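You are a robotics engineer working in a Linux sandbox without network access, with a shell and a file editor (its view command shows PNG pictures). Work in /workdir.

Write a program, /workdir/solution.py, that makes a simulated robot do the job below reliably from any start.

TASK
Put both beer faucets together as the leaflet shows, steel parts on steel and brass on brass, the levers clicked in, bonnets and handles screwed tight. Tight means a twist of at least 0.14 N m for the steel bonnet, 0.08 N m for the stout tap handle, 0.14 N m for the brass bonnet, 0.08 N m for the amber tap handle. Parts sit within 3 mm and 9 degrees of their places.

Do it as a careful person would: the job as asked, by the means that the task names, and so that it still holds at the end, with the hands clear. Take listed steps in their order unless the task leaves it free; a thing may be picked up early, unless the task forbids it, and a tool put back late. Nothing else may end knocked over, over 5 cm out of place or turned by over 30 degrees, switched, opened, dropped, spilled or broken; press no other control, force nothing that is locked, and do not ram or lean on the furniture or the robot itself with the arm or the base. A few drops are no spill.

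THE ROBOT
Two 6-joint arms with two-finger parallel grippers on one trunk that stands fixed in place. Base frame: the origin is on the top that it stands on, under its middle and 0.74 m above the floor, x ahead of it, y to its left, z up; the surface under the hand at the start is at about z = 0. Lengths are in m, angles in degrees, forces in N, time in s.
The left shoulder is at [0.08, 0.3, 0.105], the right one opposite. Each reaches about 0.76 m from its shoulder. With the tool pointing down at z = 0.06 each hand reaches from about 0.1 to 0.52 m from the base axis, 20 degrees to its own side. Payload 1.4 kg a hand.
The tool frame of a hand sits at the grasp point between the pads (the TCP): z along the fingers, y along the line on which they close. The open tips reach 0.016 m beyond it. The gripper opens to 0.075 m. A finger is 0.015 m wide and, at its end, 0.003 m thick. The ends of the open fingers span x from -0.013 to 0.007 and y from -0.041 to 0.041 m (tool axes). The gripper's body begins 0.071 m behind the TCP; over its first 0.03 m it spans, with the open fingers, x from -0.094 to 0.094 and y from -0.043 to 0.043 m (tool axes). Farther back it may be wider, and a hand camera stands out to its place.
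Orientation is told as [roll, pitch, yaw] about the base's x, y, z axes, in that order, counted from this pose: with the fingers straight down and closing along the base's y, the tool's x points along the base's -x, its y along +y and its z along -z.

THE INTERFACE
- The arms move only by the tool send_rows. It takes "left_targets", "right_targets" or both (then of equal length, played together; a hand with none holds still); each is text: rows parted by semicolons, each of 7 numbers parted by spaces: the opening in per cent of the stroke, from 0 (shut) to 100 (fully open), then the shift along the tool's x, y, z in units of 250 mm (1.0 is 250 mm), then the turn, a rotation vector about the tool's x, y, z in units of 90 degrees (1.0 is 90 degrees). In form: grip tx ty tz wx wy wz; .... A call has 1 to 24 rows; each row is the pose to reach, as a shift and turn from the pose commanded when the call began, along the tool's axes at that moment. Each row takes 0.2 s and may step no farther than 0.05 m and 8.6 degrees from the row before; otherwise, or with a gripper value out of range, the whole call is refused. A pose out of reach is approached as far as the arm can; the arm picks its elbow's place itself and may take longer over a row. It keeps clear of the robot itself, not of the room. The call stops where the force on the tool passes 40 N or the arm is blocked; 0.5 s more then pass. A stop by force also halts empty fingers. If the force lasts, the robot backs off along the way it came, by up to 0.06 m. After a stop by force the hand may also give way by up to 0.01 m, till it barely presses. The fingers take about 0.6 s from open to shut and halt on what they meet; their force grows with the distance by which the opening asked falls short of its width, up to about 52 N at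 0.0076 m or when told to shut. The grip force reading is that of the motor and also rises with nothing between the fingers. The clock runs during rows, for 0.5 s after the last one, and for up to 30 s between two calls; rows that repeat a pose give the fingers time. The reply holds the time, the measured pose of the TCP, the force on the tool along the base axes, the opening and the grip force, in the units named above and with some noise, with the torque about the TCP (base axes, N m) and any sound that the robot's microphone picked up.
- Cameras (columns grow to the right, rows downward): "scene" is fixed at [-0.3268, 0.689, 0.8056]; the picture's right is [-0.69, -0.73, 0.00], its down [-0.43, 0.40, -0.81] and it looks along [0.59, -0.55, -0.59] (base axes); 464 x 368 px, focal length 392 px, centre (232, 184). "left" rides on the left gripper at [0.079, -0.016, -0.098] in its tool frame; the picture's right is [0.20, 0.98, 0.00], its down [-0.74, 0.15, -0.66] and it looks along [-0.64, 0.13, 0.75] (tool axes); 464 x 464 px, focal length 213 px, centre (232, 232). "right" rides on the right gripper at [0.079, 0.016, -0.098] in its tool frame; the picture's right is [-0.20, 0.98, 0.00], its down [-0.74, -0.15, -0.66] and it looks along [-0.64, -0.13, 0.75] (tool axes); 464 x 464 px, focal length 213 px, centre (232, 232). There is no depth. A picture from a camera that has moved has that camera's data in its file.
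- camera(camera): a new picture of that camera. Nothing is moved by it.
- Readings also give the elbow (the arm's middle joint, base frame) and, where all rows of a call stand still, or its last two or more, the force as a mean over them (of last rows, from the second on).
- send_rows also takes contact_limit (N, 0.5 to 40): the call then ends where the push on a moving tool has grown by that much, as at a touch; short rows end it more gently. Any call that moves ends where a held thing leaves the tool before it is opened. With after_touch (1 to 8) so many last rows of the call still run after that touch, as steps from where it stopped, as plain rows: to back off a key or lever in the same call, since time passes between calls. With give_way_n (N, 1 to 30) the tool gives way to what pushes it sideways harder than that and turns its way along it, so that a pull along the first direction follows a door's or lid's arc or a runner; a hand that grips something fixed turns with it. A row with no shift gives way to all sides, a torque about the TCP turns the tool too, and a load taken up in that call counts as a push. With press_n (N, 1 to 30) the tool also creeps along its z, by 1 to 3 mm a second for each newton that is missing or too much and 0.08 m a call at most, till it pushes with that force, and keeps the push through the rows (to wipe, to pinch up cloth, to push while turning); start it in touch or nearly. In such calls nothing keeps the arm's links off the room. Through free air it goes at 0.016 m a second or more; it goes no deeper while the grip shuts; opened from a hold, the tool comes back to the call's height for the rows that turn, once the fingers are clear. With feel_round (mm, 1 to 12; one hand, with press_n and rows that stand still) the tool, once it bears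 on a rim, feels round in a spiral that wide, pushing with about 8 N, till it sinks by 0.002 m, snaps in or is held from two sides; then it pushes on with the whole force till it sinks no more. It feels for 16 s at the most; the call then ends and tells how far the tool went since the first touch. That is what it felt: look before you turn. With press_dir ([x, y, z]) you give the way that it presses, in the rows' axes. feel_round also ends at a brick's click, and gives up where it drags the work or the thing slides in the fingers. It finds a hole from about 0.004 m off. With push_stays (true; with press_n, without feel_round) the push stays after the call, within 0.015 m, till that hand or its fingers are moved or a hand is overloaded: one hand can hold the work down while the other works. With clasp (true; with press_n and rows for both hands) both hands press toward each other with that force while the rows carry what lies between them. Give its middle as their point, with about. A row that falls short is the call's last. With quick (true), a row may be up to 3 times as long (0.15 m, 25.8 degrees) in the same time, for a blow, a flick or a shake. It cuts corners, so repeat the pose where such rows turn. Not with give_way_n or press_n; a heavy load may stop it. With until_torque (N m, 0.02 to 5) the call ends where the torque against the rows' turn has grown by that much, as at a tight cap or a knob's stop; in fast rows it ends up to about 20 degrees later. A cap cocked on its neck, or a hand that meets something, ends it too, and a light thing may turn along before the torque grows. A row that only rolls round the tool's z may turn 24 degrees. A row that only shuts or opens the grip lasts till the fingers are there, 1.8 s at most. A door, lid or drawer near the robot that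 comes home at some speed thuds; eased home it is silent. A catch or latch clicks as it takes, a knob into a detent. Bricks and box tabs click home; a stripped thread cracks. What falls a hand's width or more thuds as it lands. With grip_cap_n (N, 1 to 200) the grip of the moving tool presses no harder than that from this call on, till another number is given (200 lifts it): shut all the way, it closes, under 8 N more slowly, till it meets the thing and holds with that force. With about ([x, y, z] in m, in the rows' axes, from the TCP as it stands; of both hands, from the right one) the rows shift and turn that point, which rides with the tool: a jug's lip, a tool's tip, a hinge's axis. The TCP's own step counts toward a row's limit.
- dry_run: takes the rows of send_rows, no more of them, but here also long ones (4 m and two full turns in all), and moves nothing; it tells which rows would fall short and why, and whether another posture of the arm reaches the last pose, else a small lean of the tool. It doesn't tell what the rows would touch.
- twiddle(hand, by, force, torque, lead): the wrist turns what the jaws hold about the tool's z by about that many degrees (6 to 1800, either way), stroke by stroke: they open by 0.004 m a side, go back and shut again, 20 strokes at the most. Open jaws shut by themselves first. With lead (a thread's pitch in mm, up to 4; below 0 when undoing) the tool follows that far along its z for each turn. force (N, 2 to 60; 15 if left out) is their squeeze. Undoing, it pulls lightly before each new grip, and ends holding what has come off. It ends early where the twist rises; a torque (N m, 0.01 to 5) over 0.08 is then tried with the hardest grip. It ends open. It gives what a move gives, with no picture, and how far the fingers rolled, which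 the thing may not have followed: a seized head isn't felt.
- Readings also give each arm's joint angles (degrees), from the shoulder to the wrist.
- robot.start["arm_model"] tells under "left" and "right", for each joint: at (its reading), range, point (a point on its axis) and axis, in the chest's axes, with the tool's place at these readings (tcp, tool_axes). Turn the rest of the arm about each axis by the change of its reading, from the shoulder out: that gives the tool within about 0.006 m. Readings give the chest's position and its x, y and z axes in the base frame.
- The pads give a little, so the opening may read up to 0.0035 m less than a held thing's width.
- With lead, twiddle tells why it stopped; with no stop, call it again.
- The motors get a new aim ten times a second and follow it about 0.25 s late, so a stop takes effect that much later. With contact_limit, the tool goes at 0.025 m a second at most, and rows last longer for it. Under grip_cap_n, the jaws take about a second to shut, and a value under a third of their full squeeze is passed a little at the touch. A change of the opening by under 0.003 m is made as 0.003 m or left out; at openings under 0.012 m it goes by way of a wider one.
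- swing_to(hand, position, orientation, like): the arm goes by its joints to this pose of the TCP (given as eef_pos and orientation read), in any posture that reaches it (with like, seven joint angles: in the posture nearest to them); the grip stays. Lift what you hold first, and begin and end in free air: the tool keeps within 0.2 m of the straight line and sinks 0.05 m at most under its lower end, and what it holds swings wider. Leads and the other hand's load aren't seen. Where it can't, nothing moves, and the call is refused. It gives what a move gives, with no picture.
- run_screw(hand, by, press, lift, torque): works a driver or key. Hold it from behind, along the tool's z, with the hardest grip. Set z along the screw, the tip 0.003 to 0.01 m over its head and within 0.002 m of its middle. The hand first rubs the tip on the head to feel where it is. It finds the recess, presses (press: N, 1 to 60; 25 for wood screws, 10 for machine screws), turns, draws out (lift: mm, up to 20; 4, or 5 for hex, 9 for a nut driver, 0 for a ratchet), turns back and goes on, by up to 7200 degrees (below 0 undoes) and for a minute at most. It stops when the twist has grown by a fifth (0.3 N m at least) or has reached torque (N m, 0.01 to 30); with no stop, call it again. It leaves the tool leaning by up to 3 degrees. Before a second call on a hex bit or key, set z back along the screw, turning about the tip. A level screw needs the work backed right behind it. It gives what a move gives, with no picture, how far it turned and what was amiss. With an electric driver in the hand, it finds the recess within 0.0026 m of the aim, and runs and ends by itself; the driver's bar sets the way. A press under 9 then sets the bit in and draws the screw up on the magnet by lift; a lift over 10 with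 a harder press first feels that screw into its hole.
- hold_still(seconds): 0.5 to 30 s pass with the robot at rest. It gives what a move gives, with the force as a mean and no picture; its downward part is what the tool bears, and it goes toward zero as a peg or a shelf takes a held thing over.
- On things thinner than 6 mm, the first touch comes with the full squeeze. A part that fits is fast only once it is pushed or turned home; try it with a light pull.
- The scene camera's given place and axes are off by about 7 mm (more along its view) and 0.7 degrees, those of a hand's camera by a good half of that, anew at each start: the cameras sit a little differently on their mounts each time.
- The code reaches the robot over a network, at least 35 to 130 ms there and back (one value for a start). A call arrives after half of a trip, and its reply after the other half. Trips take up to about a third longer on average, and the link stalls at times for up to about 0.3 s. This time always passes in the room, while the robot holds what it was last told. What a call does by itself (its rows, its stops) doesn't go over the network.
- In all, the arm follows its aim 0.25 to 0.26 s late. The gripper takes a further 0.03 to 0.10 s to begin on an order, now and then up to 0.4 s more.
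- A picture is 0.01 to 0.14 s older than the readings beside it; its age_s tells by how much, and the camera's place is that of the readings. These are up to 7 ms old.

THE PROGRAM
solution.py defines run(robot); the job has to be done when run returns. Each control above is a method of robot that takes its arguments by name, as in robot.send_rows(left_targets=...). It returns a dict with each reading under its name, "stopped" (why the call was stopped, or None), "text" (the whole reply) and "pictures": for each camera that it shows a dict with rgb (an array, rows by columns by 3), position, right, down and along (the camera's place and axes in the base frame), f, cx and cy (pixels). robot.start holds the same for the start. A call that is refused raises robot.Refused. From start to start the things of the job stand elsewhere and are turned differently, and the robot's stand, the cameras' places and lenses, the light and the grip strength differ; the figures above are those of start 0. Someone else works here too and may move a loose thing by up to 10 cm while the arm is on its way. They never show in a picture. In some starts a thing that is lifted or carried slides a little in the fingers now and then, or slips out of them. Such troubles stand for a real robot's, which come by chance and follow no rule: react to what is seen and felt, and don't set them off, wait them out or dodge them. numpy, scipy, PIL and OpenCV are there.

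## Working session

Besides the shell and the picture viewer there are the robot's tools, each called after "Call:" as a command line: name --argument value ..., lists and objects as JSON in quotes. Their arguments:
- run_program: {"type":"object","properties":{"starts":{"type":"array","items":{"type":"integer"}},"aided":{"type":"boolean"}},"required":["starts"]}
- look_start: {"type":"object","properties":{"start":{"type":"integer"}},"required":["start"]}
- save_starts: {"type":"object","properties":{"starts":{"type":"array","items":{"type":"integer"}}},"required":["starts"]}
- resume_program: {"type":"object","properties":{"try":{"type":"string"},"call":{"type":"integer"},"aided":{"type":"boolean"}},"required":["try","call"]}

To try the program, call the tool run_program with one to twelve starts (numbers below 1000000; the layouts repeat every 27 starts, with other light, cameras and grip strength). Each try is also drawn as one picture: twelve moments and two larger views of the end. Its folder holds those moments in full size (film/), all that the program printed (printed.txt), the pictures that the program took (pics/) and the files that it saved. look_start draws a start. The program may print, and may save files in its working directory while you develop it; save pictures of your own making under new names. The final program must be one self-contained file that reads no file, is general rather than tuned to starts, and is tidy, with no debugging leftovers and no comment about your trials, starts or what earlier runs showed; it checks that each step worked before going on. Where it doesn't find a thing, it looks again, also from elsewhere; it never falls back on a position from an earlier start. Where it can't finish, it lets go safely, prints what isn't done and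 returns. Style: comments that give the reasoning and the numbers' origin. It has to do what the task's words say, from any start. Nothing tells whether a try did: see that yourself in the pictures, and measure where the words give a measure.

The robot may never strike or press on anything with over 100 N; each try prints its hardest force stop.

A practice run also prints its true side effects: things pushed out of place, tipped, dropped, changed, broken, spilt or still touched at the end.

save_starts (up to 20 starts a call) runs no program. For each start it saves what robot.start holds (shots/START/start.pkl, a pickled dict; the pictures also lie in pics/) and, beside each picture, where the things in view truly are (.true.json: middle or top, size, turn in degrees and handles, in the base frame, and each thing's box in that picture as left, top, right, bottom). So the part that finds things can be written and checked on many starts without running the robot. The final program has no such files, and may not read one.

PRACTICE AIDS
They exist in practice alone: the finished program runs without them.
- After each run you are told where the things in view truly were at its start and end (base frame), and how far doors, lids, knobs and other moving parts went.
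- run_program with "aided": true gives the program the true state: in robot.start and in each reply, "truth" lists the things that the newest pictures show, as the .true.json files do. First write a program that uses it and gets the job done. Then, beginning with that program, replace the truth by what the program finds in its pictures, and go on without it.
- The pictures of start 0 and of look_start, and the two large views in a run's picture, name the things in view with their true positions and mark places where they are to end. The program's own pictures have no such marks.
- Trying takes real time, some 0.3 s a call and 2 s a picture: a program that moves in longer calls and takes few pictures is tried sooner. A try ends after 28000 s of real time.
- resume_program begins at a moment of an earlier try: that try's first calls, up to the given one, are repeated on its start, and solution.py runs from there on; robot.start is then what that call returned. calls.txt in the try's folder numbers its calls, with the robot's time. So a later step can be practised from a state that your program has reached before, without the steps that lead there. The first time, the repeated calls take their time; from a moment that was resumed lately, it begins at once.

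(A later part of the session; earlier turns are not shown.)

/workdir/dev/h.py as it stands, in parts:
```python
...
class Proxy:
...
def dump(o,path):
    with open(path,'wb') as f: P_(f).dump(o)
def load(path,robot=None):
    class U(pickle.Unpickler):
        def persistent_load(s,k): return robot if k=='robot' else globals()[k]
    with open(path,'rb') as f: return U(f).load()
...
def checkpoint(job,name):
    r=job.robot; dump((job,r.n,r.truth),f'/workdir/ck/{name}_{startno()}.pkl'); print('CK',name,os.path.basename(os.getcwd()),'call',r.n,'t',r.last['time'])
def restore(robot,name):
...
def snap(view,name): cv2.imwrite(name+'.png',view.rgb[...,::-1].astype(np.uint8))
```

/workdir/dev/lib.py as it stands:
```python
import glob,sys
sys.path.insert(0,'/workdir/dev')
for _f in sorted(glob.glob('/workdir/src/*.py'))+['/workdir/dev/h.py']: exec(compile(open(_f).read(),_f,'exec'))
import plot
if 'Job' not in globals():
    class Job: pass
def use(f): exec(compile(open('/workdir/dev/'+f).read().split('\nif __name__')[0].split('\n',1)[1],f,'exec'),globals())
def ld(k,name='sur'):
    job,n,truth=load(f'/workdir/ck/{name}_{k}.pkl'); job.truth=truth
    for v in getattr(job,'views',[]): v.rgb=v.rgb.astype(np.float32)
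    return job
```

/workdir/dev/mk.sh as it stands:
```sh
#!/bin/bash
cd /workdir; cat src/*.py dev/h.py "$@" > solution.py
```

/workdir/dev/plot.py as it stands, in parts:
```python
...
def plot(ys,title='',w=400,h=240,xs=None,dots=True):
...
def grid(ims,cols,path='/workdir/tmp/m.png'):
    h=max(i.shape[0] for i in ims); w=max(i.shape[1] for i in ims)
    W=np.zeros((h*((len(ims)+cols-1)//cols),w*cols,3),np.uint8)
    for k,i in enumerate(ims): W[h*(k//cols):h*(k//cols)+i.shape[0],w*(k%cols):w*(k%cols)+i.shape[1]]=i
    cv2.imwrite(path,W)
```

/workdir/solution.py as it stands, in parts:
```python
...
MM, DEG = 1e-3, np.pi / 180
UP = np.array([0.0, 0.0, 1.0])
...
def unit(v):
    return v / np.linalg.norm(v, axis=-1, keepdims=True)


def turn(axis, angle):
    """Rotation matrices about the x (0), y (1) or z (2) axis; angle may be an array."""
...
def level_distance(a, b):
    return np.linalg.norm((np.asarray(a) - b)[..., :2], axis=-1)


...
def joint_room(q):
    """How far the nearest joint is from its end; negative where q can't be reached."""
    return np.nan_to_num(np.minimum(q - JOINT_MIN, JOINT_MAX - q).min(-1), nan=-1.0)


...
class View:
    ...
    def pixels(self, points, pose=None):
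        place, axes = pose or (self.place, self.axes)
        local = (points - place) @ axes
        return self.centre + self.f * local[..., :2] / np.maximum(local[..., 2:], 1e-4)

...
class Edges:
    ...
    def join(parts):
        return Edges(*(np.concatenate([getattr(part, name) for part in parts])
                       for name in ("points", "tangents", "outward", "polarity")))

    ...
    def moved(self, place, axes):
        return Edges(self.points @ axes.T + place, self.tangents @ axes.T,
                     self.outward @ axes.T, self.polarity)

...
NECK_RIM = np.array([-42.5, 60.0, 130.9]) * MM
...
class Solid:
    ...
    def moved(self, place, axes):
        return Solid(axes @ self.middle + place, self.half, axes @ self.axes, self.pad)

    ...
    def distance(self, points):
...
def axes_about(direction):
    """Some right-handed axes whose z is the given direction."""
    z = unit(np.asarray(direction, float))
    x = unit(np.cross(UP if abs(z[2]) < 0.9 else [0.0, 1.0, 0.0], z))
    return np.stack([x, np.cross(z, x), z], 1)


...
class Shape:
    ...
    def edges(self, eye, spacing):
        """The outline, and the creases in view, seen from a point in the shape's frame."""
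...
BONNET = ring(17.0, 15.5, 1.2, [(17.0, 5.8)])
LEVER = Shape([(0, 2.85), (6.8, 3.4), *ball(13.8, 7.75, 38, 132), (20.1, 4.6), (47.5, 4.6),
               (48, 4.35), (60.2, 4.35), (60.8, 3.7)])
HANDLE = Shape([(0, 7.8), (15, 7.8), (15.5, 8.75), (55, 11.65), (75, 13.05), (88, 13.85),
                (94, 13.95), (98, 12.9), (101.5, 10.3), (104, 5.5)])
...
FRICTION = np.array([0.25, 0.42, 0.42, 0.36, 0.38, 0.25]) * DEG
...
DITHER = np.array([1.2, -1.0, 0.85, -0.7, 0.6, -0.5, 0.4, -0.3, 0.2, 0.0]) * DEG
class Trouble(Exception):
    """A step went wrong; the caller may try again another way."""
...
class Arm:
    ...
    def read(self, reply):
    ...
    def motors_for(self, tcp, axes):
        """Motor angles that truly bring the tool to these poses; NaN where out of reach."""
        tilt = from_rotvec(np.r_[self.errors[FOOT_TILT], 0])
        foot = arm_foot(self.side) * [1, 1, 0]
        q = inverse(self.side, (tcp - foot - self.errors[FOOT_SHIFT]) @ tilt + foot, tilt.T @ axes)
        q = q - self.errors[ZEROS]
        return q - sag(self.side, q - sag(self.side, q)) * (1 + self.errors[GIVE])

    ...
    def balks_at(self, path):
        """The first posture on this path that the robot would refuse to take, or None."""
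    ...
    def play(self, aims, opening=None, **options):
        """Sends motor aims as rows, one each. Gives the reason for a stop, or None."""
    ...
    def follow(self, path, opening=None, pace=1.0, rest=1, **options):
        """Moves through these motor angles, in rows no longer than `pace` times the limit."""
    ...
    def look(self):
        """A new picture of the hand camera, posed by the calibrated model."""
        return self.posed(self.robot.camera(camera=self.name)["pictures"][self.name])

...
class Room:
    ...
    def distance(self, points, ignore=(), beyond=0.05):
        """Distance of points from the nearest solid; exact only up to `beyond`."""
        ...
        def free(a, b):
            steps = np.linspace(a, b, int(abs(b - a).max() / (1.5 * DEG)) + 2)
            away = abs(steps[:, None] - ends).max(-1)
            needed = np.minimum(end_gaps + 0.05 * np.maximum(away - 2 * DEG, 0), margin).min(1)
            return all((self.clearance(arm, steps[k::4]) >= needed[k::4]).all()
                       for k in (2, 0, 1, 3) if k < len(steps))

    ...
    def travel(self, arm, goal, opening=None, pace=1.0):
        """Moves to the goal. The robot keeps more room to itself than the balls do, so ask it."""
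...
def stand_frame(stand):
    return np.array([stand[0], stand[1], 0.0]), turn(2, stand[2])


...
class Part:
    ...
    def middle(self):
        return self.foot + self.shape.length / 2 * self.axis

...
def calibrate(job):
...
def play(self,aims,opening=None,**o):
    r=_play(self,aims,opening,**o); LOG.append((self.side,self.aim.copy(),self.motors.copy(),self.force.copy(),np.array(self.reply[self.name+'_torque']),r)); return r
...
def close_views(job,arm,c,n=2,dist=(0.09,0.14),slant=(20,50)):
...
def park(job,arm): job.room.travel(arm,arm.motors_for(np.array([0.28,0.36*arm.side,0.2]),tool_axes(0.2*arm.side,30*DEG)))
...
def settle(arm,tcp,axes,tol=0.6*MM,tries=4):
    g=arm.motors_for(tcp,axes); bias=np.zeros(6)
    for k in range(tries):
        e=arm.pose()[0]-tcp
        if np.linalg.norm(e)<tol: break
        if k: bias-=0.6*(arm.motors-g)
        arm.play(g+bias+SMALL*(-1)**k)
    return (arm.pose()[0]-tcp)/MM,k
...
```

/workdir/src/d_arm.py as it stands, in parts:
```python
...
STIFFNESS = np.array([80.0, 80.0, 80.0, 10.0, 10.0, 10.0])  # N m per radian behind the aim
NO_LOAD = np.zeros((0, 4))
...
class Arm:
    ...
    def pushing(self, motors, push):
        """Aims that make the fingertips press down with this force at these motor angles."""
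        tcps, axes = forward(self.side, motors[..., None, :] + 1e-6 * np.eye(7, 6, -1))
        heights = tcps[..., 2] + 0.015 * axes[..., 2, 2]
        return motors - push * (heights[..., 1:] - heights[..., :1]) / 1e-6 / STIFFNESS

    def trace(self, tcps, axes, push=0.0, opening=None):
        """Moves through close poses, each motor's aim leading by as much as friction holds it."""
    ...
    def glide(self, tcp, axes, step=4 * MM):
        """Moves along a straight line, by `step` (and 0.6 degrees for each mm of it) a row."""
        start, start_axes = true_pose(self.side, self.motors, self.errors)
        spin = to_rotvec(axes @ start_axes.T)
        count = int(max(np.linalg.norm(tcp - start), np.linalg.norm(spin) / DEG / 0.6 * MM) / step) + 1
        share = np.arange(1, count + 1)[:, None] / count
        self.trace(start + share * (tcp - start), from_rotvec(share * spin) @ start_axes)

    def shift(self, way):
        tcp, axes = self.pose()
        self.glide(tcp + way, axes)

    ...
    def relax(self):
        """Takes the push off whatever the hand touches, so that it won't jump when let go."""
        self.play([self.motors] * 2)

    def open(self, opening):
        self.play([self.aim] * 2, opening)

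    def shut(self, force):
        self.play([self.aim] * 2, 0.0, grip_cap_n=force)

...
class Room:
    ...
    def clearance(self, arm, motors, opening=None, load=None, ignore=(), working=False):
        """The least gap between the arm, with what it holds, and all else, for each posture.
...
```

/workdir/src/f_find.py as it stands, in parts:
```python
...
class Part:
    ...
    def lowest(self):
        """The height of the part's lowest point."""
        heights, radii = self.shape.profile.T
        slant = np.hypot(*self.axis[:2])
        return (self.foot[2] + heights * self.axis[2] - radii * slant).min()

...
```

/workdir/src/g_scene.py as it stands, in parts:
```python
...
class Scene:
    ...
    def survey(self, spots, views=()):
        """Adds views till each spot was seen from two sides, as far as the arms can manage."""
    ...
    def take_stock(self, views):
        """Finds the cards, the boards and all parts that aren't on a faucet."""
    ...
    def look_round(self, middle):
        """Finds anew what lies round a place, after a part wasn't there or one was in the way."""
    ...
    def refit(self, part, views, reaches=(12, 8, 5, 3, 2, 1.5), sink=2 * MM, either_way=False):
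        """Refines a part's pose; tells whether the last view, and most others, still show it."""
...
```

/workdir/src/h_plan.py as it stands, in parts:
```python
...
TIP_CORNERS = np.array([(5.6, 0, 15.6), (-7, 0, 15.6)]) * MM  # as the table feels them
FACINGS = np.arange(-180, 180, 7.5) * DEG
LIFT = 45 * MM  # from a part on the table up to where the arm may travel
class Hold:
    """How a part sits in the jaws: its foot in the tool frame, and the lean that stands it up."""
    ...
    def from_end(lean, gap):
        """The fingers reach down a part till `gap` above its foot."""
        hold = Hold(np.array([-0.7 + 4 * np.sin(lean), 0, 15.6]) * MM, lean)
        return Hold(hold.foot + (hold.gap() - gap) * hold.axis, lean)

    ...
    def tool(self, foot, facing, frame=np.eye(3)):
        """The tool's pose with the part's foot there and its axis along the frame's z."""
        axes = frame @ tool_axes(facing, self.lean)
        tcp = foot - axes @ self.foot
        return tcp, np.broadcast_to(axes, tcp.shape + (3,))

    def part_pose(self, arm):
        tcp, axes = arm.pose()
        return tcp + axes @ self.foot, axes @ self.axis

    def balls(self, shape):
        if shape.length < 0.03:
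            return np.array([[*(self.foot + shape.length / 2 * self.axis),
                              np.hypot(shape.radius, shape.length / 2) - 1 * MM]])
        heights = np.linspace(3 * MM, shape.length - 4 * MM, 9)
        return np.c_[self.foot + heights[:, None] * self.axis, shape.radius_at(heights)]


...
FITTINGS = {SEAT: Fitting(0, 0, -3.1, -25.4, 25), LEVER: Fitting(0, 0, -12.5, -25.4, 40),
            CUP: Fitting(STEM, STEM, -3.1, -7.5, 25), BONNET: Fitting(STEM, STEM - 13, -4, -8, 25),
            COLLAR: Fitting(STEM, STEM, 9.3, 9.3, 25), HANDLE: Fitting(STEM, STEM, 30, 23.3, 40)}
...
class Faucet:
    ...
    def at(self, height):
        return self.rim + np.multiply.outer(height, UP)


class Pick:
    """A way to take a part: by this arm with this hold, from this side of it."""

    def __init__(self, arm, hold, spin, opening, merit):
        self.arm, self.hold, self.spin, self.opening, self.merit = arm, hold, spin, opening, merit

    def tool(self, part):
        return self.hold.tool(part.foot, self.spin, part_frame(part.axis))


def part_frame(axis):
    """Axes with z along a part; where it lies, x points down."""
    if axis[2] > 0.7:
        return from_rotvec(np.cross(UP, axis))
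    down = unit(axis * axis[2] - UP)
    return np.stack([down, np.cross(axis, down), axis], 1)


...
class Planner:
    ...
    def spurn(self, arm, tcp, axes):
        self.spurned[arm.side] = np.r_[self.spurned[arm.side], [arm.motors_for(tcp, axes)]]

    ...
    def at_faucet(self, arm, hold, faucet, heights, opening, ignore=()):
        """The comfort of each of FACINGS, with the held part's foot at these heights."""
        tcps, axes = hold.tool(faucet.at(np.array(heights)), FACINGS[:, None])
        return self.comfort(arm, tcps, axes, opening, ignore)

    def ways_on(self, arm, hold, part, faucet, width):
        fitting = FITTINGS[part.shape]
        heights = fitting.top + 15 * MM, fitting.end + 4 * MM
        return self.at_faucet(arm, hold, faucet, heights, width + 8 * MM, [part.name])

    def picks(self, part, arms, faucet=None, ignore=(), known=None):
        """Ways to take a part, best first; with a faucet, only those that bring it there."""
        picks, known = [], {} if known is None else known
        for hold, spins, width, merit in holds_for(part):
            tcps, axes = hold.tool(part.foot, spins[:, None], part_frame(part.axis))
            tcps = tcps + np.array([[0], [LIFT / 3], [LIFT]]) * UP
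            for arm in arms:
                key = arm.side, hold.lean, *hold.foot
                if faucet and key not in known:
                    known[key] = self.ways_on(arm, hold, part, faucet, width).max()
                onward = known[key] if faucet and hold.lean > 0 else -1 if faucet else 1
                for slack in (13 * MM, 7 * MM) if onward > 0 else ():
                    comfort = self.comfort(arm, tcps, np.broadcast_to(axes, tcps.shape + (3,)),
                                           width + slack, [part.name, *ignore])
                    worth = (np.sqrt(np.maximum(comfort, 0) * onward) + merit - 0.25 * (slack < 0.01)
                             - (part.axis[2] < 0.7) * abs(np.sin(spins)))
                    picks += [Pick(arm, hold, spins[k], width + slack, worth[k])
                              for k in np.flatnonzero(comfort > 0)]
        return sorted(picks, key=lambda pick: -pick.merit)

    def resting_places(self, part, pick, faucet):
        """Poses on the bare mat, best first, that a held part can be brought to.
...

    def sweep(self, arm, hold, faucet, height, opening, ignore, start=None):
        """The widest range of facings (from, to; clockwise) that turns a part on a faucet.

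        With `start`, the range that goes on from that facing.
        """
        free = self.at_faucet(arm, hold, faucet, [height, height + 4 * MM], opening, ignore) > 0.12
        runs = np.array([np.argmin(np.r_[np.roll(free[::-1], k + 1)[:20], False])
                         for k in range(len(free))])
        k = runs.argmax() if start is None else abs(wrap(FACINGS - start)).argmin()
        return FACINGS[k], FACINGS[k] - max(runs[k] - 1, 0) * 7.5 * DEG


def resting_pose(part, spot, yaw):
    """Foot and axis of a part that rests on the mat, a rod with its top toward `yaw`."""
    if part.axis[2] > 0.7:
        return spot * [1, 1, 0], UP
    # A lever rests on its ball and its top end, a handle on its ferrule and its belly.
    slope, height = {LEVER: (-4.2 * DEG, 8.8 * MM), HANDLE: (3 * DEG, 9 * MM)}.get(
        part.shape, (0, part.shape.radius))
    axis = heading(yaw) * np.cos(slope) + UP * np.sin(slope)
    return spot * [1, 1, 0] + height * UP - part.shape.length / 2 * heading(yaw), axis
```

```bash
cd /workdir && cat > src/i_hands.py <<'EOF'


# ======================================================================================
# Taking parts and putting them down
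# ======================================================================================

class Lost(Trouble):
    """A part isn't where it was thought to be, or something unknown lies beside it."""

    def __init__(self, message, place):
        super().__init__(message)
        self.place = place


def grips(arm, width):
    """Whether the shut jaws are as wide as the part; the pads give by up to 3.5 mm."""
    return -3.7 * MM < arm.width - width < 2.5 * MM


class Hands:
    def __init__(self, scene):
        self.scene, self.room, self.arms = scene, scene.room, scene.arms
        self.planner = Planner(scene)
        self.arm = self.part = self.hold = self.width = None  # of the part in hand

    def approach(self, arm, tcp, axes, way_back, opening=None):
        """Goes to a pose short of this one, and tells whether the robot would go on to it."""
        self.room.park(self.arms[-arm.side])
        try:
            self.room.travel(arm, arm.motors_for(tcp + way_back, axes), opening)
            if arm.balks_at([arm.motors_for(tcp, axes)]) is None:
                return True
        except Trouble as trouble:
            log(trouble)
        self.planner.spurn(arm, tcp, axes)
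        return False

    def take(self, part, arm, faucet):
        """Picks a part up after a close look; with a faucet, in a way that suits it."""
        scene = self.scene
        self.room.park(self.arms[-arm.side])
        views = scene.close_views(arm, part)
        if views and not scene.refit(part, views, either_way=True):
            raise Lost(f"the {part.name} isn't where it lay", part.middle())
        for _ in range(6):
            pick = next(iter(self.planner.picks(part, [arm], faucet)), None)
            if pick is None:
                return None
            if self.approach(arm, *pick.tool(part), LIFT * UP, pick.opening):
                break
        else:
            return None
        views.append(scene.look(arm))
        if not scene.refit(part, views):
            raise Lost(f"the {part.name} was moved", part.middle())
        self.reach_down(part, pick, views)
        arm.shut(FITTINGS[part.shape].force)
        if not grips(arm, pick.width):
            missed = Lost(f"the jaws missed the {part.name} ({arm.width / MM:.1f} mm)", part.middle())
            self.back_off(arm, pick.opening, LIFT * UP)
            raise missed
        tcp, axes = arm.pose()
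        # The jaws centre a round part between them, and turn it square to themselves.
        axis = axes.T @ part.axis
        hold = Hold(axes.T @ (part.foot - tcp) * [1, 0, 1], np.arctan2(-axis[0], -axis[2]))
        self.arm, self.part, self.hold, self.width = arm, part, hold, arm.width
        arm.load = hold.balls(part.shape)
        scene.put(part, None)
        arm.shift(LIFT * UP)
        self.check_hold()
        return pick

    def reach_down(self, part, pick, views):
        """Brings the open jaws round a part. The table, where it is felt, corrects its height."""
        arm = pick.arm
        tcp, axes = pick.tool(part)
        tips = (TIP_CORNERS @ axes.T)[:, 2].min() - abs(axes[2, 1]) * pick.opening / 2
        above = tcp[2] + tips - part.lowest()
        arm.glide(tcp + (part.shape.radius + 6 * MM) * UP, axes, 6 * MM)
        arm.settle(tcp + (part.shape.radius + 6 * MM) * UP, axes, TIP_CORNERS.mean(0), 1.5 * MM)
        under = [tcp + TIP_CORNERS @ axes.T + side * pick.opening / 2 * axes[:, 1] for side in (-1, 1)]
        if part.lowest() < 3.5 * MM and self.room.distance(np.array(under), [part.name]).min() > 5 * MM:
            arm.glide(tcp - (above + 4.5 * MM) * UP, axes, 2.5 * MM)
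            now, now_axes = arm.pose()
            felt = now[2] + (TIP_CORNERS @ now_axes.T)[:, 2].min() - abs(axes[2, 1]) * pick.opening / 2
            log(f"felt {felt / MM:.1f} seen {part.lowest() / MM:.1f}")
            if felt > part.lowest() + 4.5 * MM:
                self.back_off(arm, pick.opening, LIFT * UP)
                raise Lost(f"something is in the way beside the {part.name}", part.middle())
            self.scene.put(part, part.foot + (felt - part.lowest()) * UP, part.axis)
            if not part.is_rod:
                self.scene.refit(part, views, (3, 2, 1.5), 0.1 * MM)
            tcp, axes = pick.tool(part)
        arm.glide(tcp, axes, 2.5 * MM)
        arm.settle(tcp, axes, TIP_CORNERS.mean(0), 0.7 * MM)

    def back_off(self, arm, opening, way):
        """Opens the jaws and draws them away, as far as the arm reaches."""
        arm.relax()
        arm.open(opening)
        tcp, axes = arm.pose()
        ends = tcp + np.linspace(1, 0.1, 10)[:, None] * way
        reachable = joint_room(arm.motors_for(ends, np.array([axes] * 10))) > 1 * DEG
        if reachable.any():
            arm.glide(ends[reachable.argmax()], axes, 6 * MM)

    def forget(self):
        self.arm.load = NO_LOAD
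        self.arm = self.part = self.hold = None

    def check_grip(self):
        if self.arm.width < self.width - 3 * MM:
            lost = Lost(f"the {self.part.name} slipped out", self.hold.part_pose(self.arm)[0])
            self.forget()
            raise lost

    def check_hold(self):
        """Looks how the part sits in the jaws: it may have slid or turned."""
        arm, part = self.arm, self.part
        self.check_grip()
        view = self.scene.look(arm)
        tcp, axes = arm.pose()
        foot, axis, contrasts = part.fit([view], *self.hold.part_pose(arm), [1 * MM, 0.3 * MM, 1 * MM],
                                         [0, (4 if part.is_rod else 1.5) * DEG, 0], (6, 4, 3, 2, 1.5), axes)
        axis = axes.T @ axis
        hold = Hold(axes.T @ (foot - tcp) * [1, 0, 1], np.arctan2(-axis[0], -axis[2]))
        log("hold", (hold.foot - self.hold.foot) / MM, f"{(hold.lean - self.hold.lean) / DEG:.1f}", contrasts)
        hook("hold", self, view, hold)
        if contrasts[0] > FOUND:
            self.hold = hold
            arm.load = hold.balls(part.shape)

    def set_aside(self, part, pick, faucet):
        """Puts the part in hand on the bare mat, where it is easier to take."""
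        arm, hold = self.arm, self.hold
        pick.hold = hold
        part.foot, part.axis = hold.part_pose(arm)
        part.axis = unit(part.axis)
        for foot, axis, spin in self.planner.resting_places(part, pick, faucet):
            tcp, axes = hold.tool(foot, spin, part_frame(axis))
            if self.approach(arm, tcp, axes, LIFT * UP):
                break
        else:
            part.foot = None
            raise Trouble(f"there is no room to put the {part.name} down")
        part.foot = None
        self.check_grip()
        arm.glide(tcp + 6 * MM * UP, axes, 6 * MM)
        arm.glide(tcp - 2 * MM * UP, axes, 2 * MM)
        self.scene.put(part, hold.part_pose(arm)[0] * [1, 1, 0] + foot[2] * UP, axis)
        self.forget()
        self.back_off(arm, pick.opening, LIFT * UP)

    def fetch(self, part, faucet):
        """Ends with the part in hand, held so that it can be brought to the faucet."""
        for _ in range(5):
            onward = faucet
            picks = self.planner.picks(part, self.arms.values(), faucet)
            if not picks or picks[0].merit < 0.15:
                aside = self.planner.picks(part, self.arms.values())
                if aside and (not picks or aside[0].merit > picks[0].merit + 0.25):
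                    picks, onward = aside, None
            if not picks:
                raise Trouble(f"no hand can get at the {part.name}")
            log(part.name, picks[0].arm.name, f"lean {picks[0].hold.lean / DEG:.0f} merit {picks[0].merit:.2f}",
                "" if onward else "aside")
            pick = self.take(part, picks[0].arm, onward)
            if pick and onward:
                return
            if pick:
                self.set_aside(part, pick, faucet)
        raise Trouble(f"the {part.name} can't be taken in a way that suits its faucet")
EOF
cat > src/j_job.py <<'EOF'


# ======================================================================================
# The job
# ======================================================================================

# Where to try next when a part catches on the mouth (mm; first along the hand's facing,
# the way that its camera judges worst). The fits and their chamfers allow about 1.3 mm.
OFFSETS = np.array([(0, 0), (1.8, 0), (-1.8, 0), (0, 1.8), (0, -1.8), (3.3, 1.2), (-3.3, -1.2),
                    (-2.7, 2), (2.7, -2), (1, 3.4), (-1, -3.4), (5, 0), (-5, 0)]) * MM


class Job:
    def __init__(self, robot):
        self.scene = Scene(robot)
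        self.room, self.arms = self.scene.room, self.scene.arms
        self.hands = Hands(self.scene)
        self.planner = self.hands.planner
        self.faucets = []

    def look_over(self):
        scene = self.scene
        views = scene.calibrate()
        place, axes = stand_frame(scene.calibration.stand)
        self.faucets = [Faucet("steel", "stout", place + axes @ NECK_RIM),
                        Faucet("brass", "amber", place + axes @ (NECK_RIM * [1, -1, 1]))]
        scene.take_stock(scene.survey(TABLE_SPOTS, views))

    def part_for(self, kind, faucet):
        owner = {"seat": ("first", "second"), "cup": ("first", "second"), "handle": (faucet.beer,)}
        names = [f"{name} {kind}" for name in owner.get(kind, (faucet.metal,))]
        parts = [part for part in self.scene.parts if part.name in names and part.faucet in (None, faucet)]
        return min(parts, key=lambda part: -1 if part.faucet else np.inf if part.foot is None
                   else level_distance(part.foot, faucet.rim))

    def bring_over(self, faucet, screwed):
        """Carries the part in hand over its faucet. Gives the hand's facing there."""
        hands = self.hands
        arm, part, fitting = hands.arm, hands.part, FITTINGS[hands.part.shape]
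        for _ in range(8):
            comfort = self.planner.ways_on(arm, hands.hold, part, faucet, hands.width)
            # The middle of a free range is the surest; a screw wants room to turn clockwise.
            merit = sum(np.roll(np.maximum(comfort, 0), k) for k in range(-2, 9 if screwed else 3))
            k = np.where(comfort > 0, merit * np.sqrt(np.maximum(comfort, 0)), -1).argmax()
            if comfort[k] <= 0:
                break
            tcp, axes = hands.hold.tool(faucet.at(fitting.end + 4 * MM), FACINGS[k])
            arrived = hands.approach(arm, tcp, axes, (fitting.top - fitting.end + 11 * MM) * UP)
            hands.check_grip()
            if arrived:
                return FACINGS[k]
        raise Trouble(f"the {part.name} can't be brought over the {faucet.metal} faucet")

    def lower(self, faucet, facing):
        """Lowers the part in hand into the neck or over the lever, feeling for the opening."""
        hands = self.hands
        arm, hold, fitting = hands.arm, hands.hold, FITTINGS[hands.part.shape]
        probe = min(7 * MM, fitting.mouth - fitting.end)

        def pose(height):
            return hold.tool(faucet.at(height) + turn(2, facing) @ np.r_[offset, 0], facing)

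        def reached():
            return hold.part_pose(arm)[0][2] - faucet.rim[2]

        def sink(height, enough, push):
            # Aiming 2.5 mm too low presses with about 1 N.
            arm.glide(*pose(height - 2.5 * MM), 2 * MM)
            log("sink", offset / MM, turn(2, -facing) @ (hold.part_pose(arm)[0] - faucet.rim) / MM)
            if reached() > enough:
                arm.play(arm.pushing(arm.motors_for(*pose(reached())), push) + DITHER)
                log("shake", turn(2, -facing) @ (hold.part_pose(arm)[0] - faucet.rim) / MM)
            return reached() < enough

        for offset in OFFSETS:
            clear = fitting.top if offset is OFFSETS[0] or not offset.any() else fitting.mouth
            arm.glide(*pose(clear + 3.5 * MM), 3 * MM)
            arm.settle(*pose(clear + 3.5 * MM), hold.foot, 0.5 * MM)
            if sink(fitting.mouth - probe, fitting.mouth - 0.55 * probe, 2.5):
                break
            arm.shift(4 * MM * UP)
            hands.check_grip()
        else:
            arm.glide(*pose(fitting.top + 15 * MM))
            raise Trouble(f"the {hands.part.name} won't go on")
        if fitting.end < fitting.mouth - probe:
            offset = OFFSETS[0]
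            sink(fitting.end, fitting.end + 2 * MM, 3.5)
        return reached()

    def let_go(self, faucet, height):
        hands = self.hands
        arm, part, hold = hands.arm, hands.part, hands.hold
        hands.forget()
        part.faucet = faucet
        self.scene.put(part, faucet.at(height))
        self.withdraw(arm, hold, hands.width + 10 * MM, faucet)

    def withdraw(self, arm, hold, opening, faucet):
        tcp, axes = arm.pose()
        tops = [part.foot[2] + part.shape.length for part in self.scene.parts if part.faucet is faucet]
        way = -40 * MM * axes[:, 2] if hold.lean > 40 * DEG else np.maximum(
            max(tops + [faucet.rim[2]]) + 25 * MM - tcp[2], 20 * MM) * unit(UP - axes[:, 2])
        self.hands.back_off(arm, opening, way)

    def regrip(self, part, holds, width, turning):
        """Sets open jaws round a part on a faucet. Gives the arm, the hold and the free facings."""
        faucet, height, opening = part.faucet, part.foot[2] - part.faucet.rim[2], width + 11 * MM
        for _ in range(8):
            options = []
            for arm in self.arms.values():
                for rank, hold in enumerate(holds):
                    heights = height + np.array([0, 4 * MM] if turning else [-12 * MM, 15 * MM])
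                    comfort = self.planner.at_faucet(arm, hold, faucet, heights, opening, [part.name])
                    facings = widest_run(comfort > 0.12)
                    merit = len(facings) if turning else 20 * comfort.max()
                    nearness = level_distance(arm.pose()[0], faucet.rim) < 0.1
                    if len(facings) > 3 * turning:
                        options.append((merit - rank + 2 * nearness, arm, hold, facings))
            if not options:
                break
            _, arm, hold, facings = max(options, key=lambda option: option[0])
            facing = facings[len(facings) // 2]
            tcp, axes = hold.tool(part.foot, facing)
            if self.hands.approach(arm, tcp, axes, -35 * MM * axes[:, 2], opening):
                arm.glide(tcp, axes)
                arm.settle(tcp, axes, TIP_CORNERS.mean(0), 0.8 * MM)
                return arm, hold, facings
        raise Trouble(f"no hand can get at the {part.name} on its faucet")

    def click(self, part):
        """Presses a lever that stands in its neck straight down till it snaps in."""
        faucet, fitting = part.faucet, FITTINGS[LEVER]
        holds = [Hold.from_end(lean * DEG, 45 * MM) for lean in (22, 29, 36)]
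        arm, hold, _ = self.regrip(part, holds, 9 * MM, False)
        arm.shut(45)
        if not grips(arm, 9 * MM):
            self.withdraw(arm, hold, 24 * MM, faucet)
            part.faucet = None
            raise Lost(f"the {part.name} has left its neck", faucet.rim)
        start, pushes = arm.motors.copy(), [0]
        arm.heard.clear()
        # The catch takes at 15 to 18 N.
        for push in (8, 12, 15, 18, 21, 24, 28):
            arm.play([arm.pushing(start, force) for force in np.linspace(pushes[-1], push, 4)])
            pushes.append(push)
            log("push", push, (hold.part_pose(arm)[0] - faucet.rim) / MM, arm.heard[-1])
            if "snap" in "".join(arm.heard):
                break
        clicked = "snap" in "".join(arm.heard)
        arm.follow([arm.motors])
        if clicked:
            self.scene.put(part, faucet.at(fitting.home))
        self.withdraw(arm, hold, 24 * MM, faucet)
        if not clicked:
            raise Trouble(f"the {part.name} didn't click")

    def stroke(self, arm, hold, foot, first, last, push=0.0):
        """Swings the hand about a part's axis. Gives the twist (N m) that it ends with."""
        facings = np.linspace(first, last, int(abs(last - first) / (5.5 * DEG)) + 2)[1:]
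        arm.trace(*hold.tool(foot, facings), push)
        behind = (arm.aim - arm.pushing(arm.motors, push)) * STIFFNESS
        hook("stroke", arm, hold, foot, last, behind)
        return (abs(behind[5]) - FRICTION[5] * STIFFNESS[5]) / np.cos(hold.lean)

    def screw(self, part, holds, width, force):
        faucet = part.faucet
        arm, hold, facings = self.regrip(part, holds, width, True)
        opening, turned = width + 10 * MM, 0
        self.stroke(arm, hold, part.foot, facings[len(facings) // 2], facings[0])
        while turned < 10 * 2 * np.pi:
            arm.shut(force)
            twist = self.stroke(arm, hold, part.foot, facings[0], facings[-1], 1.5)
            turned += facings[0] - facings[-1]
            log(f"turned {turned / DEG:.0f} twist {twist:.2f} width {arm.width / MM:.1f}", arm.heard[-1])
            arm.play([arm.motors_for(*hold.tool(part.foot, facings[-1]))] * 2, opening)
            if twist > 0.16:
                break
            self.stroke(arm, hold, part.foot, facings[-1], facings[0])
        self.scene.put(part, faucet.at(FITTINGS[part.shape].home))
        self.withdraw(arm, hold, opening, faucet)

    def place(self, part, faucet):
        self.hands.fetch(part, faucet)
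        fitting = FITTINGS[part.shape]
        facing = self.bring_over(faucet, part.shape is HANDLE)
        hook("over", self, faucet)
        height = self.lower(faucet, facing)
        hook("lowered", self, faucet, facing)
        self.let_go(faucet, fitting.end if part.shape in (LEVER, BONNET) else fitting.home)

    def fit(self, kind, faucet):
        scene = self.scene
        for attempt in range(6):
            part = self.part_for(kind, faucet)
            try:
                if part.faucet is None:
                    if part.foot is None:
                        scene.take_stock(scene.survey(TABLE_SPOTS))
                    self.place(part, faucet)
                if kind == "lever":
                    self.click(part)
                if kind == "bonnet":
                    self.screw(part, [Hold.from_end(lean * DEG, 4 * MM) for lean in (22, 15, 30)], 31 * MM, 20)
                return
            except Lost as lost:
                log(lost)
                scene.put(part, None)
                scene.look_round(lost.place)
        raise Trouble("too many attempts")


def widest_run(free):
    """The longest run of free FACINGS, clockwise; 150 degrees at most."""
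    runs = [np.argmin(np.r_[np.roll(free[::-1], k + 1)[:21], False]) for k in range(len(free))]
    return FACINGS[np.argmax(runs)] - 7.5 * DEG * np.arange(max(runs))
EOF
python3 - <<'EOF'
s=open('/workdir/src/h_plan.py').read()
a=s.index('    def sweep(self'); b=s.index('def resting_pose')
s=s[:a].rstrip()+'\n\n\n'+s[b:]
s=s.replace('''    def __init__(self, arm, hold, spin, opening, merit):
        self.arm, self.hold, self.spin, self.opening, self.merit = arm, hold, spin, opening, merit
''','''    def __init__(self, arm, hold, spin, width, opening, merit):
        self.arm, self.hold, self.spin, self.merit = arm, hold, spin, merit
        self.width, self.opening = width, opening
''').replace("Pick(arm, hold, spins[k], width + slack","Pick(arm, hold, spins[k], width, width + slack")
open('/workdir/src/h_plan.py','w').write(s)
s=open('/workdir/dev/h.py').read()
s=s.replace("r=job.robot; dump(","r=job.scene.robot; job.scene.calibration.sightings=[]; dump(")
s+='''
def log(*a): print(*a,file=LOGF,flush=True)
LOGF=open('log.txt','w') if 'start' in os.path.basename(os.getcwd()) else sys.stdout
HOOKS={}
def hook(name,*a):
    if name in HOOKS: HOOKS[name](*a)
TN={'amber handle':'amber tap handle','stout handle':'stout tap handle','first cup':'bearing cup','second cup':'bearing cup','first seat':'lever seat','second seat':'lever seat'}
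def true_of(robot,part,near):
    L=[t for t in robot.seen if t['name']==TN.get(part.name,part.name)]
    return min(L,key=lambda t:np.linalg.norm(t['centre']-near)) if L else None
def overlay(v,items,name,half=40,z=6):
    c=v.pixels(items[0][1]+items[0][2]*min(items[0][0].length/2,0.03))
    M=np.array([[z,0,z*(half-c[0])],[0,z,z*(half-c[1])]]); im=cv2.warpAffine(v.rgb,M,(2*half*z,)*2,flags=cv2.INTER_CUBIC).clip(0,255).astype(np.uint8)[...,::-1].copy()
    for (shape,place,axis),col in zip(items,[(0,0,255),(0,255,0),(255,255,0)]):
        axes=axes_about(axis); e=shape.edges((v.place-place)@axes,1.5*MM).moved(place,axes)
        for a in v.pixels(e.points)@M[:,:2].T+M[:,2]: cv2.circle(im,tuple((a*16).astype(int)),14,col,-1,cv2.LINE_AA,4)
    cv2.imwrite(name+'.png',im)
'''
open('/workdir/dev/h.py','w').write(s)
EOF
cat > dev/r1.py <<'EOF'
import traceback
STEPS=[(k,i) for k in('seat','lever','cup','bonnet','collar','handle') for i in(0,1)]
def h_hold(h,view,hold,tag='hold'):
    r=h.scene.robot; f,a=hold.part_pose(h.arm); mid=f+a*h.part.shape.length/2; t=true_of(r,h.part,mid); name=f'{r.n:04d}_{tag}'
    overlay(view,[(h.part.shape,*h.hold.part_pose(h.arm)),(h.part.shape,f,a)],name,*((120,2) if h.part.is_rod else (40,6)))
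    v=copy.copy(view); v.rgb=v.rgb.astype(np.uint8); dump((v,h.part,h.hold,hold,h.arm.pose(),t),name+'.pkl')
    if t: log('  true',tag,(mid-t['centre'])/MM,'tilt %.0f/%d'%(np.arccos(a[2])/DEG,t['tilt']))
def h_over(job,faucet):
    h=job.hands; h_hold(h,job.scene.look(h.arm),h.hold,'over')
class Halt(Exception): pass
def h_lowered(job,faucet,facing):
    if job.hands.part.shape is HANDLE: job.facing=facing; checkpoint(job,'handle'); raise Halt
HOOKS.update(hold=h_hold,over=h_over,lowered=h_lowered)
def steps(job,first=0):
    r=job.scene.robot
    for n,(kind,i) in list(enumerate(STEPS))[first:]:
        f=job.faucets[i]; log('=====',n,kind,f.metal,'call',r.n,'t',r.last['time'])
        try: job.fit(kind,f)
        except Halt: return
        except Exception: traceback.print_exc(); log(traceback.format_exc()); return
        p=job.part_for(kind,f); a=min(job.arms.values(),key=lambda a:level_distance(a.pose()[0],f.rim)); snap(a.look(),f'{r.n:04d}_done'); t=true_of(r,p,p.middle())
        if t: log('  done',t['centre'],t['tilt'],(p.middle()-t['centre'])/MM)
        dump((job,r.n,r.truth),f'ck{n+1}.pkl'); log('CK',n+1,r.n)
def run(robot):
    job=Job(Proxy(robot)); job.look_over(); job.scene.calibration.sightings=[]; r=job.scene.robot
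    dump((job,r.n,r.truth),'ck0.pkl'); log('CK',0,r.n,[p.name for p in job.scene.parts if p.foot is None]); steps(job)
EOF
dev/mk.sh dev/r1.py; python3 -c "
import py_compile;py_compile.compile('/workdir/solution.py')"
```

```text
(no output)
```

Call:
run_program --starts '[0,12]' --aided true

```text
start 0: the program ran to its end; ended at 1195 s after 691 calls; force stops 0; side effects: faucet bonnet1 is still touched; picture: runs/035_start0/film.png
truly, at the start (base frame, m): bearing cup middle [0.45, 0.145, 0.006], turned -171.0 degrees; lever seat middle [0.326, -0.376, 0.005], turned -149.0 degrees; steel lever middle [0.339, -0.099, 0.009], turned -74.0 degrees; steel bonnet middle [0.179, -0.209, 0.009], turned 149.0 degrees; stout tap handle middle [0.168, 0.202, 0.012], turned -19.0 degrees; brass lever middle [0.295, 0.218, 0.007], turned -65.0 degrees; brass bonnet middle [0.394, 0.18, 0.009], turned -73.0 degrees; amber tap handle middle [0.402, -0.305, 0.011], turned -30.0 degrees; drying board middle [0.36, 0.305, 0.014], turned -90.0 degrees; drying board middle [0.338, -0.228, 0.014], turned -76.0 degrees; faucet parts card middle [0.581, -0.264, 0.142], turned -99.0 degrees; leaflet middle [0.597, 0.41, 0.133], turned -77.0 degrees
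truly, at the end (base frame, m): steel lever middle [0.235, 0.11, 0.136], turned -111.0 degrees; steel bonnet middle [0.235, 0.11, 0.132], turned 166.0 degrees; stout tap handle middle [0.168, 0.202, 0.012], turned -19.0 degrees; brass lever middle [0.235, -0.01, 0.136], turned 150.0 degrees; brass bonnet middle [0.235, -0.01, 0.132], turned -110.0 degrees; amber tap handle middle [0.402, -0.305, 0.011], turned -30.0 degrees; drying board middle [0.338, -0.228, 0.014], turned -76.0 degrees; faucet parts card middle [0.581, -0.264, 0.142], turned -99.0 degrees; drying board middle [0.36, 0.305, 0.014], turned -90.0 degrees
Traceback (most recent call last):
  File "solution.py", line 2369, in steps
    try: job.fit(kind,f)
         ~~~~~~~^^^^^^^^
  File "solution.py", line 2275, in fit
    self.place(part, faucet)
    ~~~~~~~~~~^^^^^^^^^^^^^^
  File "solution.py", line 2259, in place
    self.hands.fetch(part, faucet)
    ~~~~~~~~~~~~~~~~^^^^^^^^^^^^^^
  File "solution.py", line 2070, in fetch
    pick = self.take(part, picks[0].arm, onward)
  File "solution.py", line 1944, in take
    self.room.park(self.arms[-arm.side])
    ~~~~~~~~~~~~~~^^^^^^^^^^^^^^^^^^^^^^
  File "solution.py", line 1034, in park
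    self.travel(arm, goal)
    ~~~~~~~~~~~^^^^^^^^^^^
  File "solution.py", line 978, in travel
    path = self.route(arm, goal)
  File "solution.py", line 956, in route
    raise Trouble("no free way for the arm")
<run_path>.Trouble: no free way for the arm

start 12: the program ran to its end; ended at 391 s after 246 calls; force stops 0; side effects: faucet seat1 is still touched; picture: runs/035_start12/film.png
truly, at the start (base frame, m): bearing cup middle [0.362, 0.149, 0.006], turned -121.0 degrees; steel collar middle [0.474, 0.08, 0.007], turned 169.0 degrees; lever seat middle [0.341, -0.157, 0.005], turned 155.0 degrees; bearing cup middle [0.359, -0.373, 0.006], turned -149.0 degrees; brass collar middle [0.126, -0.067, 0.007], turned 85.0 degrees; steel lever middle [0.29, -0.389, 0.007], turned -142.0 degrees; stout tap handle middle [0.163, 0.291, 0.011], turned 15.0 degrees; brass lever middle [0.233, 0.357, 0.007], turned 31.0 degrees; brass bonnet middle [0.149, 0.109, 0.009], turned 48.0 degrees; amber tap handle middle [0.182, -0.306, 0.011], turned -178.0 degrees; drying board middle [0.36, 0.255, 0.014], turned -90.0 degrees; drying board middle [0.36, -0.255, 0.014], turned -90.0 degrees; leaflet middle [0.526, 0.359, 0.133], turned -90.0 degrees; faucet parts card middle [0.633, -0.329, 0.142], turned -110.0 degrees
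truly, at the end (base frame, m): steel collar middle [0.474, 0.08, 0.007], turned 169.0 degrees; lever seat middle [0.339, -0.158, 0.048], turned 156.0 degrees; brass collar middle [0.126, -0.067, 0.007], turned 85.0 degrees; steel lever middle [0.29, -0.389, 0.007], turned -142.0 degrees; steel bonnet middle [0.452, -0.026, 0.009], turned -76.0 degrees; stout tap handle middle [0.163, 0.291, 0.011], turned 15.0 degrees; brass lever middle [0.233, 0.357, 0.007], turned 31.0 degrees; brass bonnet middle [0.149, 0.109, 0.009], turned 48.0 degrees; amber tap handle middle [0.182, -0.306, 0.011], turned -178.0 degrees; drying board middle [0.36, -0.255, 0.014], turned -90.0 degrees; drying board middle [0.36, 0.255, 0.014], turned -90.0 degrees; leaflet middle [0.526, 0.359, 0.133], turned -90.0 degrees; faucet parts card middle [0.633, -0.329, 0.142], turned -110.0 degrees
Traceback (most recent call last):
  File "solution.py", line 2369, in steps
    try: job.fit(kind,f)
         ~~~~~~~^^^^^^^^
  File "solution.py", line 2275, in fit
    self.place(part, faucet)
    ~~~~~~~~~~^^^^^^^^^^^^^^
  File "solution.py", line 2259, in place
    self.hands.fetch(part, faucet)
    ~~~~~~~~~~~~~~~~^^^^^^^^^^^^^^
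  File "solution.py", line 2070, in fetch
    pick = self.take(part, picks[0].arm, onward)
  File "solution.py", line 1973, in take
    self.check_hold()
    ~~~~~~~~~~~~~~~^^
  File "solution.py", line 2026, in check_hold
    foot, axis, contrasts = part.fit([view], *self.hold.part_pose(arm), [1 * MM, 0.3 * MM, 1 * MM],
                            ~~~~~~~~^^^^^^^^^^^^^^^^^^^^^^^^^^^^^^^^^^^^^^^^^^^^^^^^^^^^^^^^^^^^^^^
  File "solution.py", line 1301, in fit
    inner, outer = (sample(view.rgb, (pixels + off * normals)[seen]) for off in (-1.2, 1.8))
    ^^^^^^^^^^^^
  File "solution.py", line 1301, in <genexpr>
    inner, outer = (sample(view.rgb, (pixels + off * normals)[seen]) for off in (-1.2, 1.8))
                    ~~~~~~^^^^^^^^^^^^^^^^^^^^^^^^^^^^^^^^^^^^^^^^^^
  File "solution.py", line 216, in sample
    values = cv2.remap(image, grid, None, cv2.INTER_LINEAR, borderMode=cv2.BORDER_REPLICATE)
cv2.error: OpenCV(4.12.0) /io/opencv/modules/imgproc/src/imgwarp.cpp:1703: error: (-215:Assertion failed) !_map1.empty() in function 'remap'
```

```bash
cd /workdir && grep -v '^  File\|^    \|^Trace' runs/035_start0/log.txt | cut -c1-150; cat runs/035_start12/log.txt | head -20; wc -l src/*
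```

```text
CK 0 187 []
===== 0 seat steel call 187 t 286.5
second seat right lean 22 merit 0.94 
felt 0.2 seen 1.0
hold [-0.53  0.   -0.25] 0.3 [0.4]
  true hold [4.45 1.59 1.03] tilt 1/0
  true over [4.54 0.08 0.15] tilt 0/1
sink [0. 0.] [ 0.14 -0.3  -2.14]
  done [0.235, 0.11, 0.11] 0 [ 4.51 -0.07  0.  ]
CK 1 220
===== 1 seat brass call 220 t 366.5
first seat right lean 22 merit 0.94 
felt 0.6 seen 1.1
hold [-0.21 -0.   -0.05] 0.6 [0.43]
  true hold [ 1.91 -0.65  0.95] tilt 1/0
  true over [ 3.74  0.85 -0.05] tilt 1/1
sink [0. 0.] [-0.31 -0.04 -2.33]
  done [0.235, 0.11, 0.11] 0 [   3.96 -120.07    0.  ]
CK 2 249
===== 2 lever steel call 249 t 406.3
steel lever right lean 81 merit 0.78 
felt 0.9 seen -0.5
hold [ 1.08  0.   -0.91] 1.5 [0.48]
  true hold [ 2.65 -0.03  1.25] tilt 101/99
  true over [ 3.76  0.03 -1.  ] tilt 1/2
sink [0. 0.] [-1.74 -0.4  -9.03]
sink [0. 0.] [-0.45 -0.64 -9.64]
shake [ -0.99  -0.05 -11.76]
push 8 [  0.04  -0.96 -20.29] 
push 12 [  0.02  -1.94 -22.24] 
push 15 [ -0.27  -3.43 -23.85] 
push 18 [ -0.04  -3.83 -24.89] 
push 21 [  0.2   -4.55 -32.33] snap
  done [0.235, 0.11, 0.136] 0 [ 4.51 -0.07 -0.1 ]
CK 3 300
===== 3 lever brass call 300 t 488.5
brass lever left lean 115 merit 0.15 aside
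felt 0.4 seen -0.0
hold [-0.32  0.   -0.54] 1.3 [nan]
  true hold [ 4.75 -0.36 -0.57] tilt 95/94
brass lever left lean 81 merit 0.86 
felt 0.0 seen 0.5
hold [-0.93  0.    2.07] -2.5 [0.89]
  true hold [ 4.84 -0.7  -0.03] tilt 92/94
  true over [ 5.16 -0.97 -0.06] tilt 1/4
sink [0. 0.] [  0.22   0.86 -10.18]
sink [0. 0.] [  1.29  -0.44 -13.78]
push 8 [  1.16   0.8  -17.21] 
push 12 [  1.37   1.38 -18.95] 
push 15 [  1.12   2.17 -19.97] 
push 18 [  0.62   3.48 -27.9 ] snap
  done [0.235, -0.01, 0.136] 1 [ 3.96 -0.07 -0.1 ]
CK 4 377
===== 4 cup steel call 377 t 599.8
first cup left lean 22 merit 0.94 
felt -0.4 seen 0.6
hold [-0.62  0.   -0.37] 0.1 [0.54]
  true hold [ 4.58 -2.84 -0.01] tilt 1/1
  true over [ 5.06 -0.14  0.22] tilt 0/0
sink [0. 0.] [ 0.31  0.22 25.83]
sink [0. 0.] [ 0.84  0.58 -2.13]
  done [0.235, 0.11, 0.129] 3 [ 4.51 -0.07 -0.1 ]
CK 5 409
===== 5 cup brass call 409 t 650.0
second cup right lean 22 merit 0.94 
felt 0.3 seen 1.1
hold [ 0.14  0.   -0.02] 0.0 [0.46]
  true hold [2.84 0.71 1.  ] tilt 0/0
  true over [3.52 0.2  0.36] tilt 1/1
sink [0. 0.] [-0.54  0.19 25.49]
sink [0. 0.] [-0.18  0.2  -3.2 ]
  done [0.235, -0.01, 0.129] 1 [ 3.96 -0.07 -0.1 ]
CK 6 445
===== 6 bonnet steel call 445 t 709.6
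steel bonnet left lean 22 merit 0.97 
the steel bonnet isn't where it lay
steel bonnet left lean 22 merit 0.97 
felt -0.3 seen -0.4
hold [-1.17  0.   -1.12] -2.2 [0.7]
  true hold [ 2.05 -1.07  1.26] tilt 1/1
  true over [3.88 0.3  0.88] tilt 0/2
sink [0. 0.] [-0.34  0.17 12.28]
sink [0. 0.] [-0.4  -0.23 -2.65]
turned 150 twist 0.02 width 30.2 
turned 300 twist 0.01 width 30.1 
turned 450 twist 0.02 width 30.1 
turned 600 twist 0.05 width 30.2 
turned 750 twist -0.03 width 30.1 
turned 900 twist 0.07 width 30.1 
turned 1050 twist 0.03 width 30.2 
turned 1200 twist 0.19 width 30.2 
  done [0.235, 0.11, 0.132] 0 [ 4.51 -0.07 -0.6 ]
CK 7 568
===== 7 bonnet brass call 568 t 951.1
brass bonnet left lean 0 merit 0.51 aside
felt -0.8 seen -0.5
hold [-1.39  0.   -0.23] -1.2 [0.38]
  true hold [ 4.83 -1.83 -0.38] tilt 1/0
brass bonnet left lean 22 merit 0.99 
felt -0.0 seen 0.2
hold [-0.51  0.   -0.37] -1.2 [0.65]
  true hold [ 5.85 -0.59  0.85] tilt 1/0
  true over [ 4.33 -0.42  0.03] tilt 0/1
sink [0. 0.] [-0.34  0.22 10.45]
sink [0. 0.] [ 0.31  0.2  -3.38]
turned 150 twist 0.09 width 30.4 
turned 300 twist 0.02 width 30.6 
turned 450 twist -0.04 width 30.6 
turned 600 twist 0.00 width 30.4 
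turned 750 twist 0.03 width 30.4 
turned 900 twist -0.00 width 30.4 
turned 1050 twist 0.02 width 30.4 
turned 1200 twist 0.26 width 30.4 
  done [0.235, -0.01, 0.132] 0 [ 3.96 -0.07 -0.6 ]
CK 8 685
===== 8 collar steel call 685 t 1187.3
steel collar left lean 22 merit 0.95 
no free way for the arm
no free way for the arm
no free way for the arm
no free way for the arm
no free way for the arm
no free way for the arm
steel collar right lean 29 merit 0.89 
<run_path>.Trouble: no free way for the arm

CK 0 193 []
===== 0 seat steel call 193 t 280.1
second seat right lean 29 merit 0.85 
felt 0.6 seen 0.9
hold [-0.  0.  0.] 0.0 [nan]
  true hold [5.25 2.45 0.4 ] tilt 0/0
  true over [3.64 1.63 0.27] tilt 1/1
sink [0. 0.] [ 0.09  0.12 -1.72]
CK 1 227
===== 1 seat brass call 227 t 360.3
first seat right lean 36 merit 0.70 
felt 0.5 seen 0.9
Traceback (most recent call last):
  File "solution.py", line 2369, in steps
    try: job.fit(kind,f)
         ~~~~~~~^^^^^^^^
  File "solution.py", line 2275, in fit
    self.place(part, faucet)
    ~~~~~~~~~~^^^^^^^^^^^^^^
  File "solution.py", line 2259, in place
   151 src/a_kin.py
```

```bash
cd /workdir && cat > dev/an12.py <<'EOF'
exec(open('/workdir/dev/lib.py').read())
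job,n,truth=load('/workdir/runs/035_start0/ck8.pkl')
for a in job.arms.values():
    p,r=job.room.balls(a,a.motors); d=job.room.distance(p)-r
    print(a.name,a.aim/DEG,a.pose()[0]/MM,job.room.clearance(a,a.aim)/MM,d[4:].min()/MM,d[4:].argmin()+4,a.opening,a.width)
print([f.rim/MM for f in job.faucets])
EOF
python3 dev/an12.py; cat dev/mont.py | head -8; python3 - <<'EOF'
import sys,glob,cv2
sys.path.insert(0,'/workdir/dev'); import plot
F=sorted(glob.glob('/workdir/runs/035_start0/*_hold.png')+glob.glob('/workdir/runs/035_start0/*_over.png'))+sorted(glob.glob('/workdir/runs/035_start12/*_[ho]*.png'))
plot.grid([cv2.resize(cv2.imread(f),(360,360),interpolation=cv2.INTER_AREA) for f in F],5)
EOF
```

```text
left [ 53.15  17.94  73.47  87.36  66.48 -77.39] [245.93  -2.67 164.04] [-1000.] 11.875874999483495 34 0.041 0.0416
right [-17.05 -23.74 108.21  66.91  85.41  -5.46] [ 277.78 -358.39  197.59] [62.39] 92.00000000000003 4 0.0257 0.0256
[array([239.51, 109.93, 130.9 ]), array([238.96, -10.07, 130.9 ])]
#!/usr/bin/env python3
# usage: mont.py out cols scale [r] files...
import sys,cv2,numpy as np,os
out,cols,sc=sys.argv[1],int(sys.argv[2]),float(sys.argv[3]); fs=sys.argv[4:]
rot=False;crop=None
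while not fs[0].endswith('.png'):
    if fs[0]=='r': rot=True
    else: crop=[int(v) for v in fs[0].split(',')]
```

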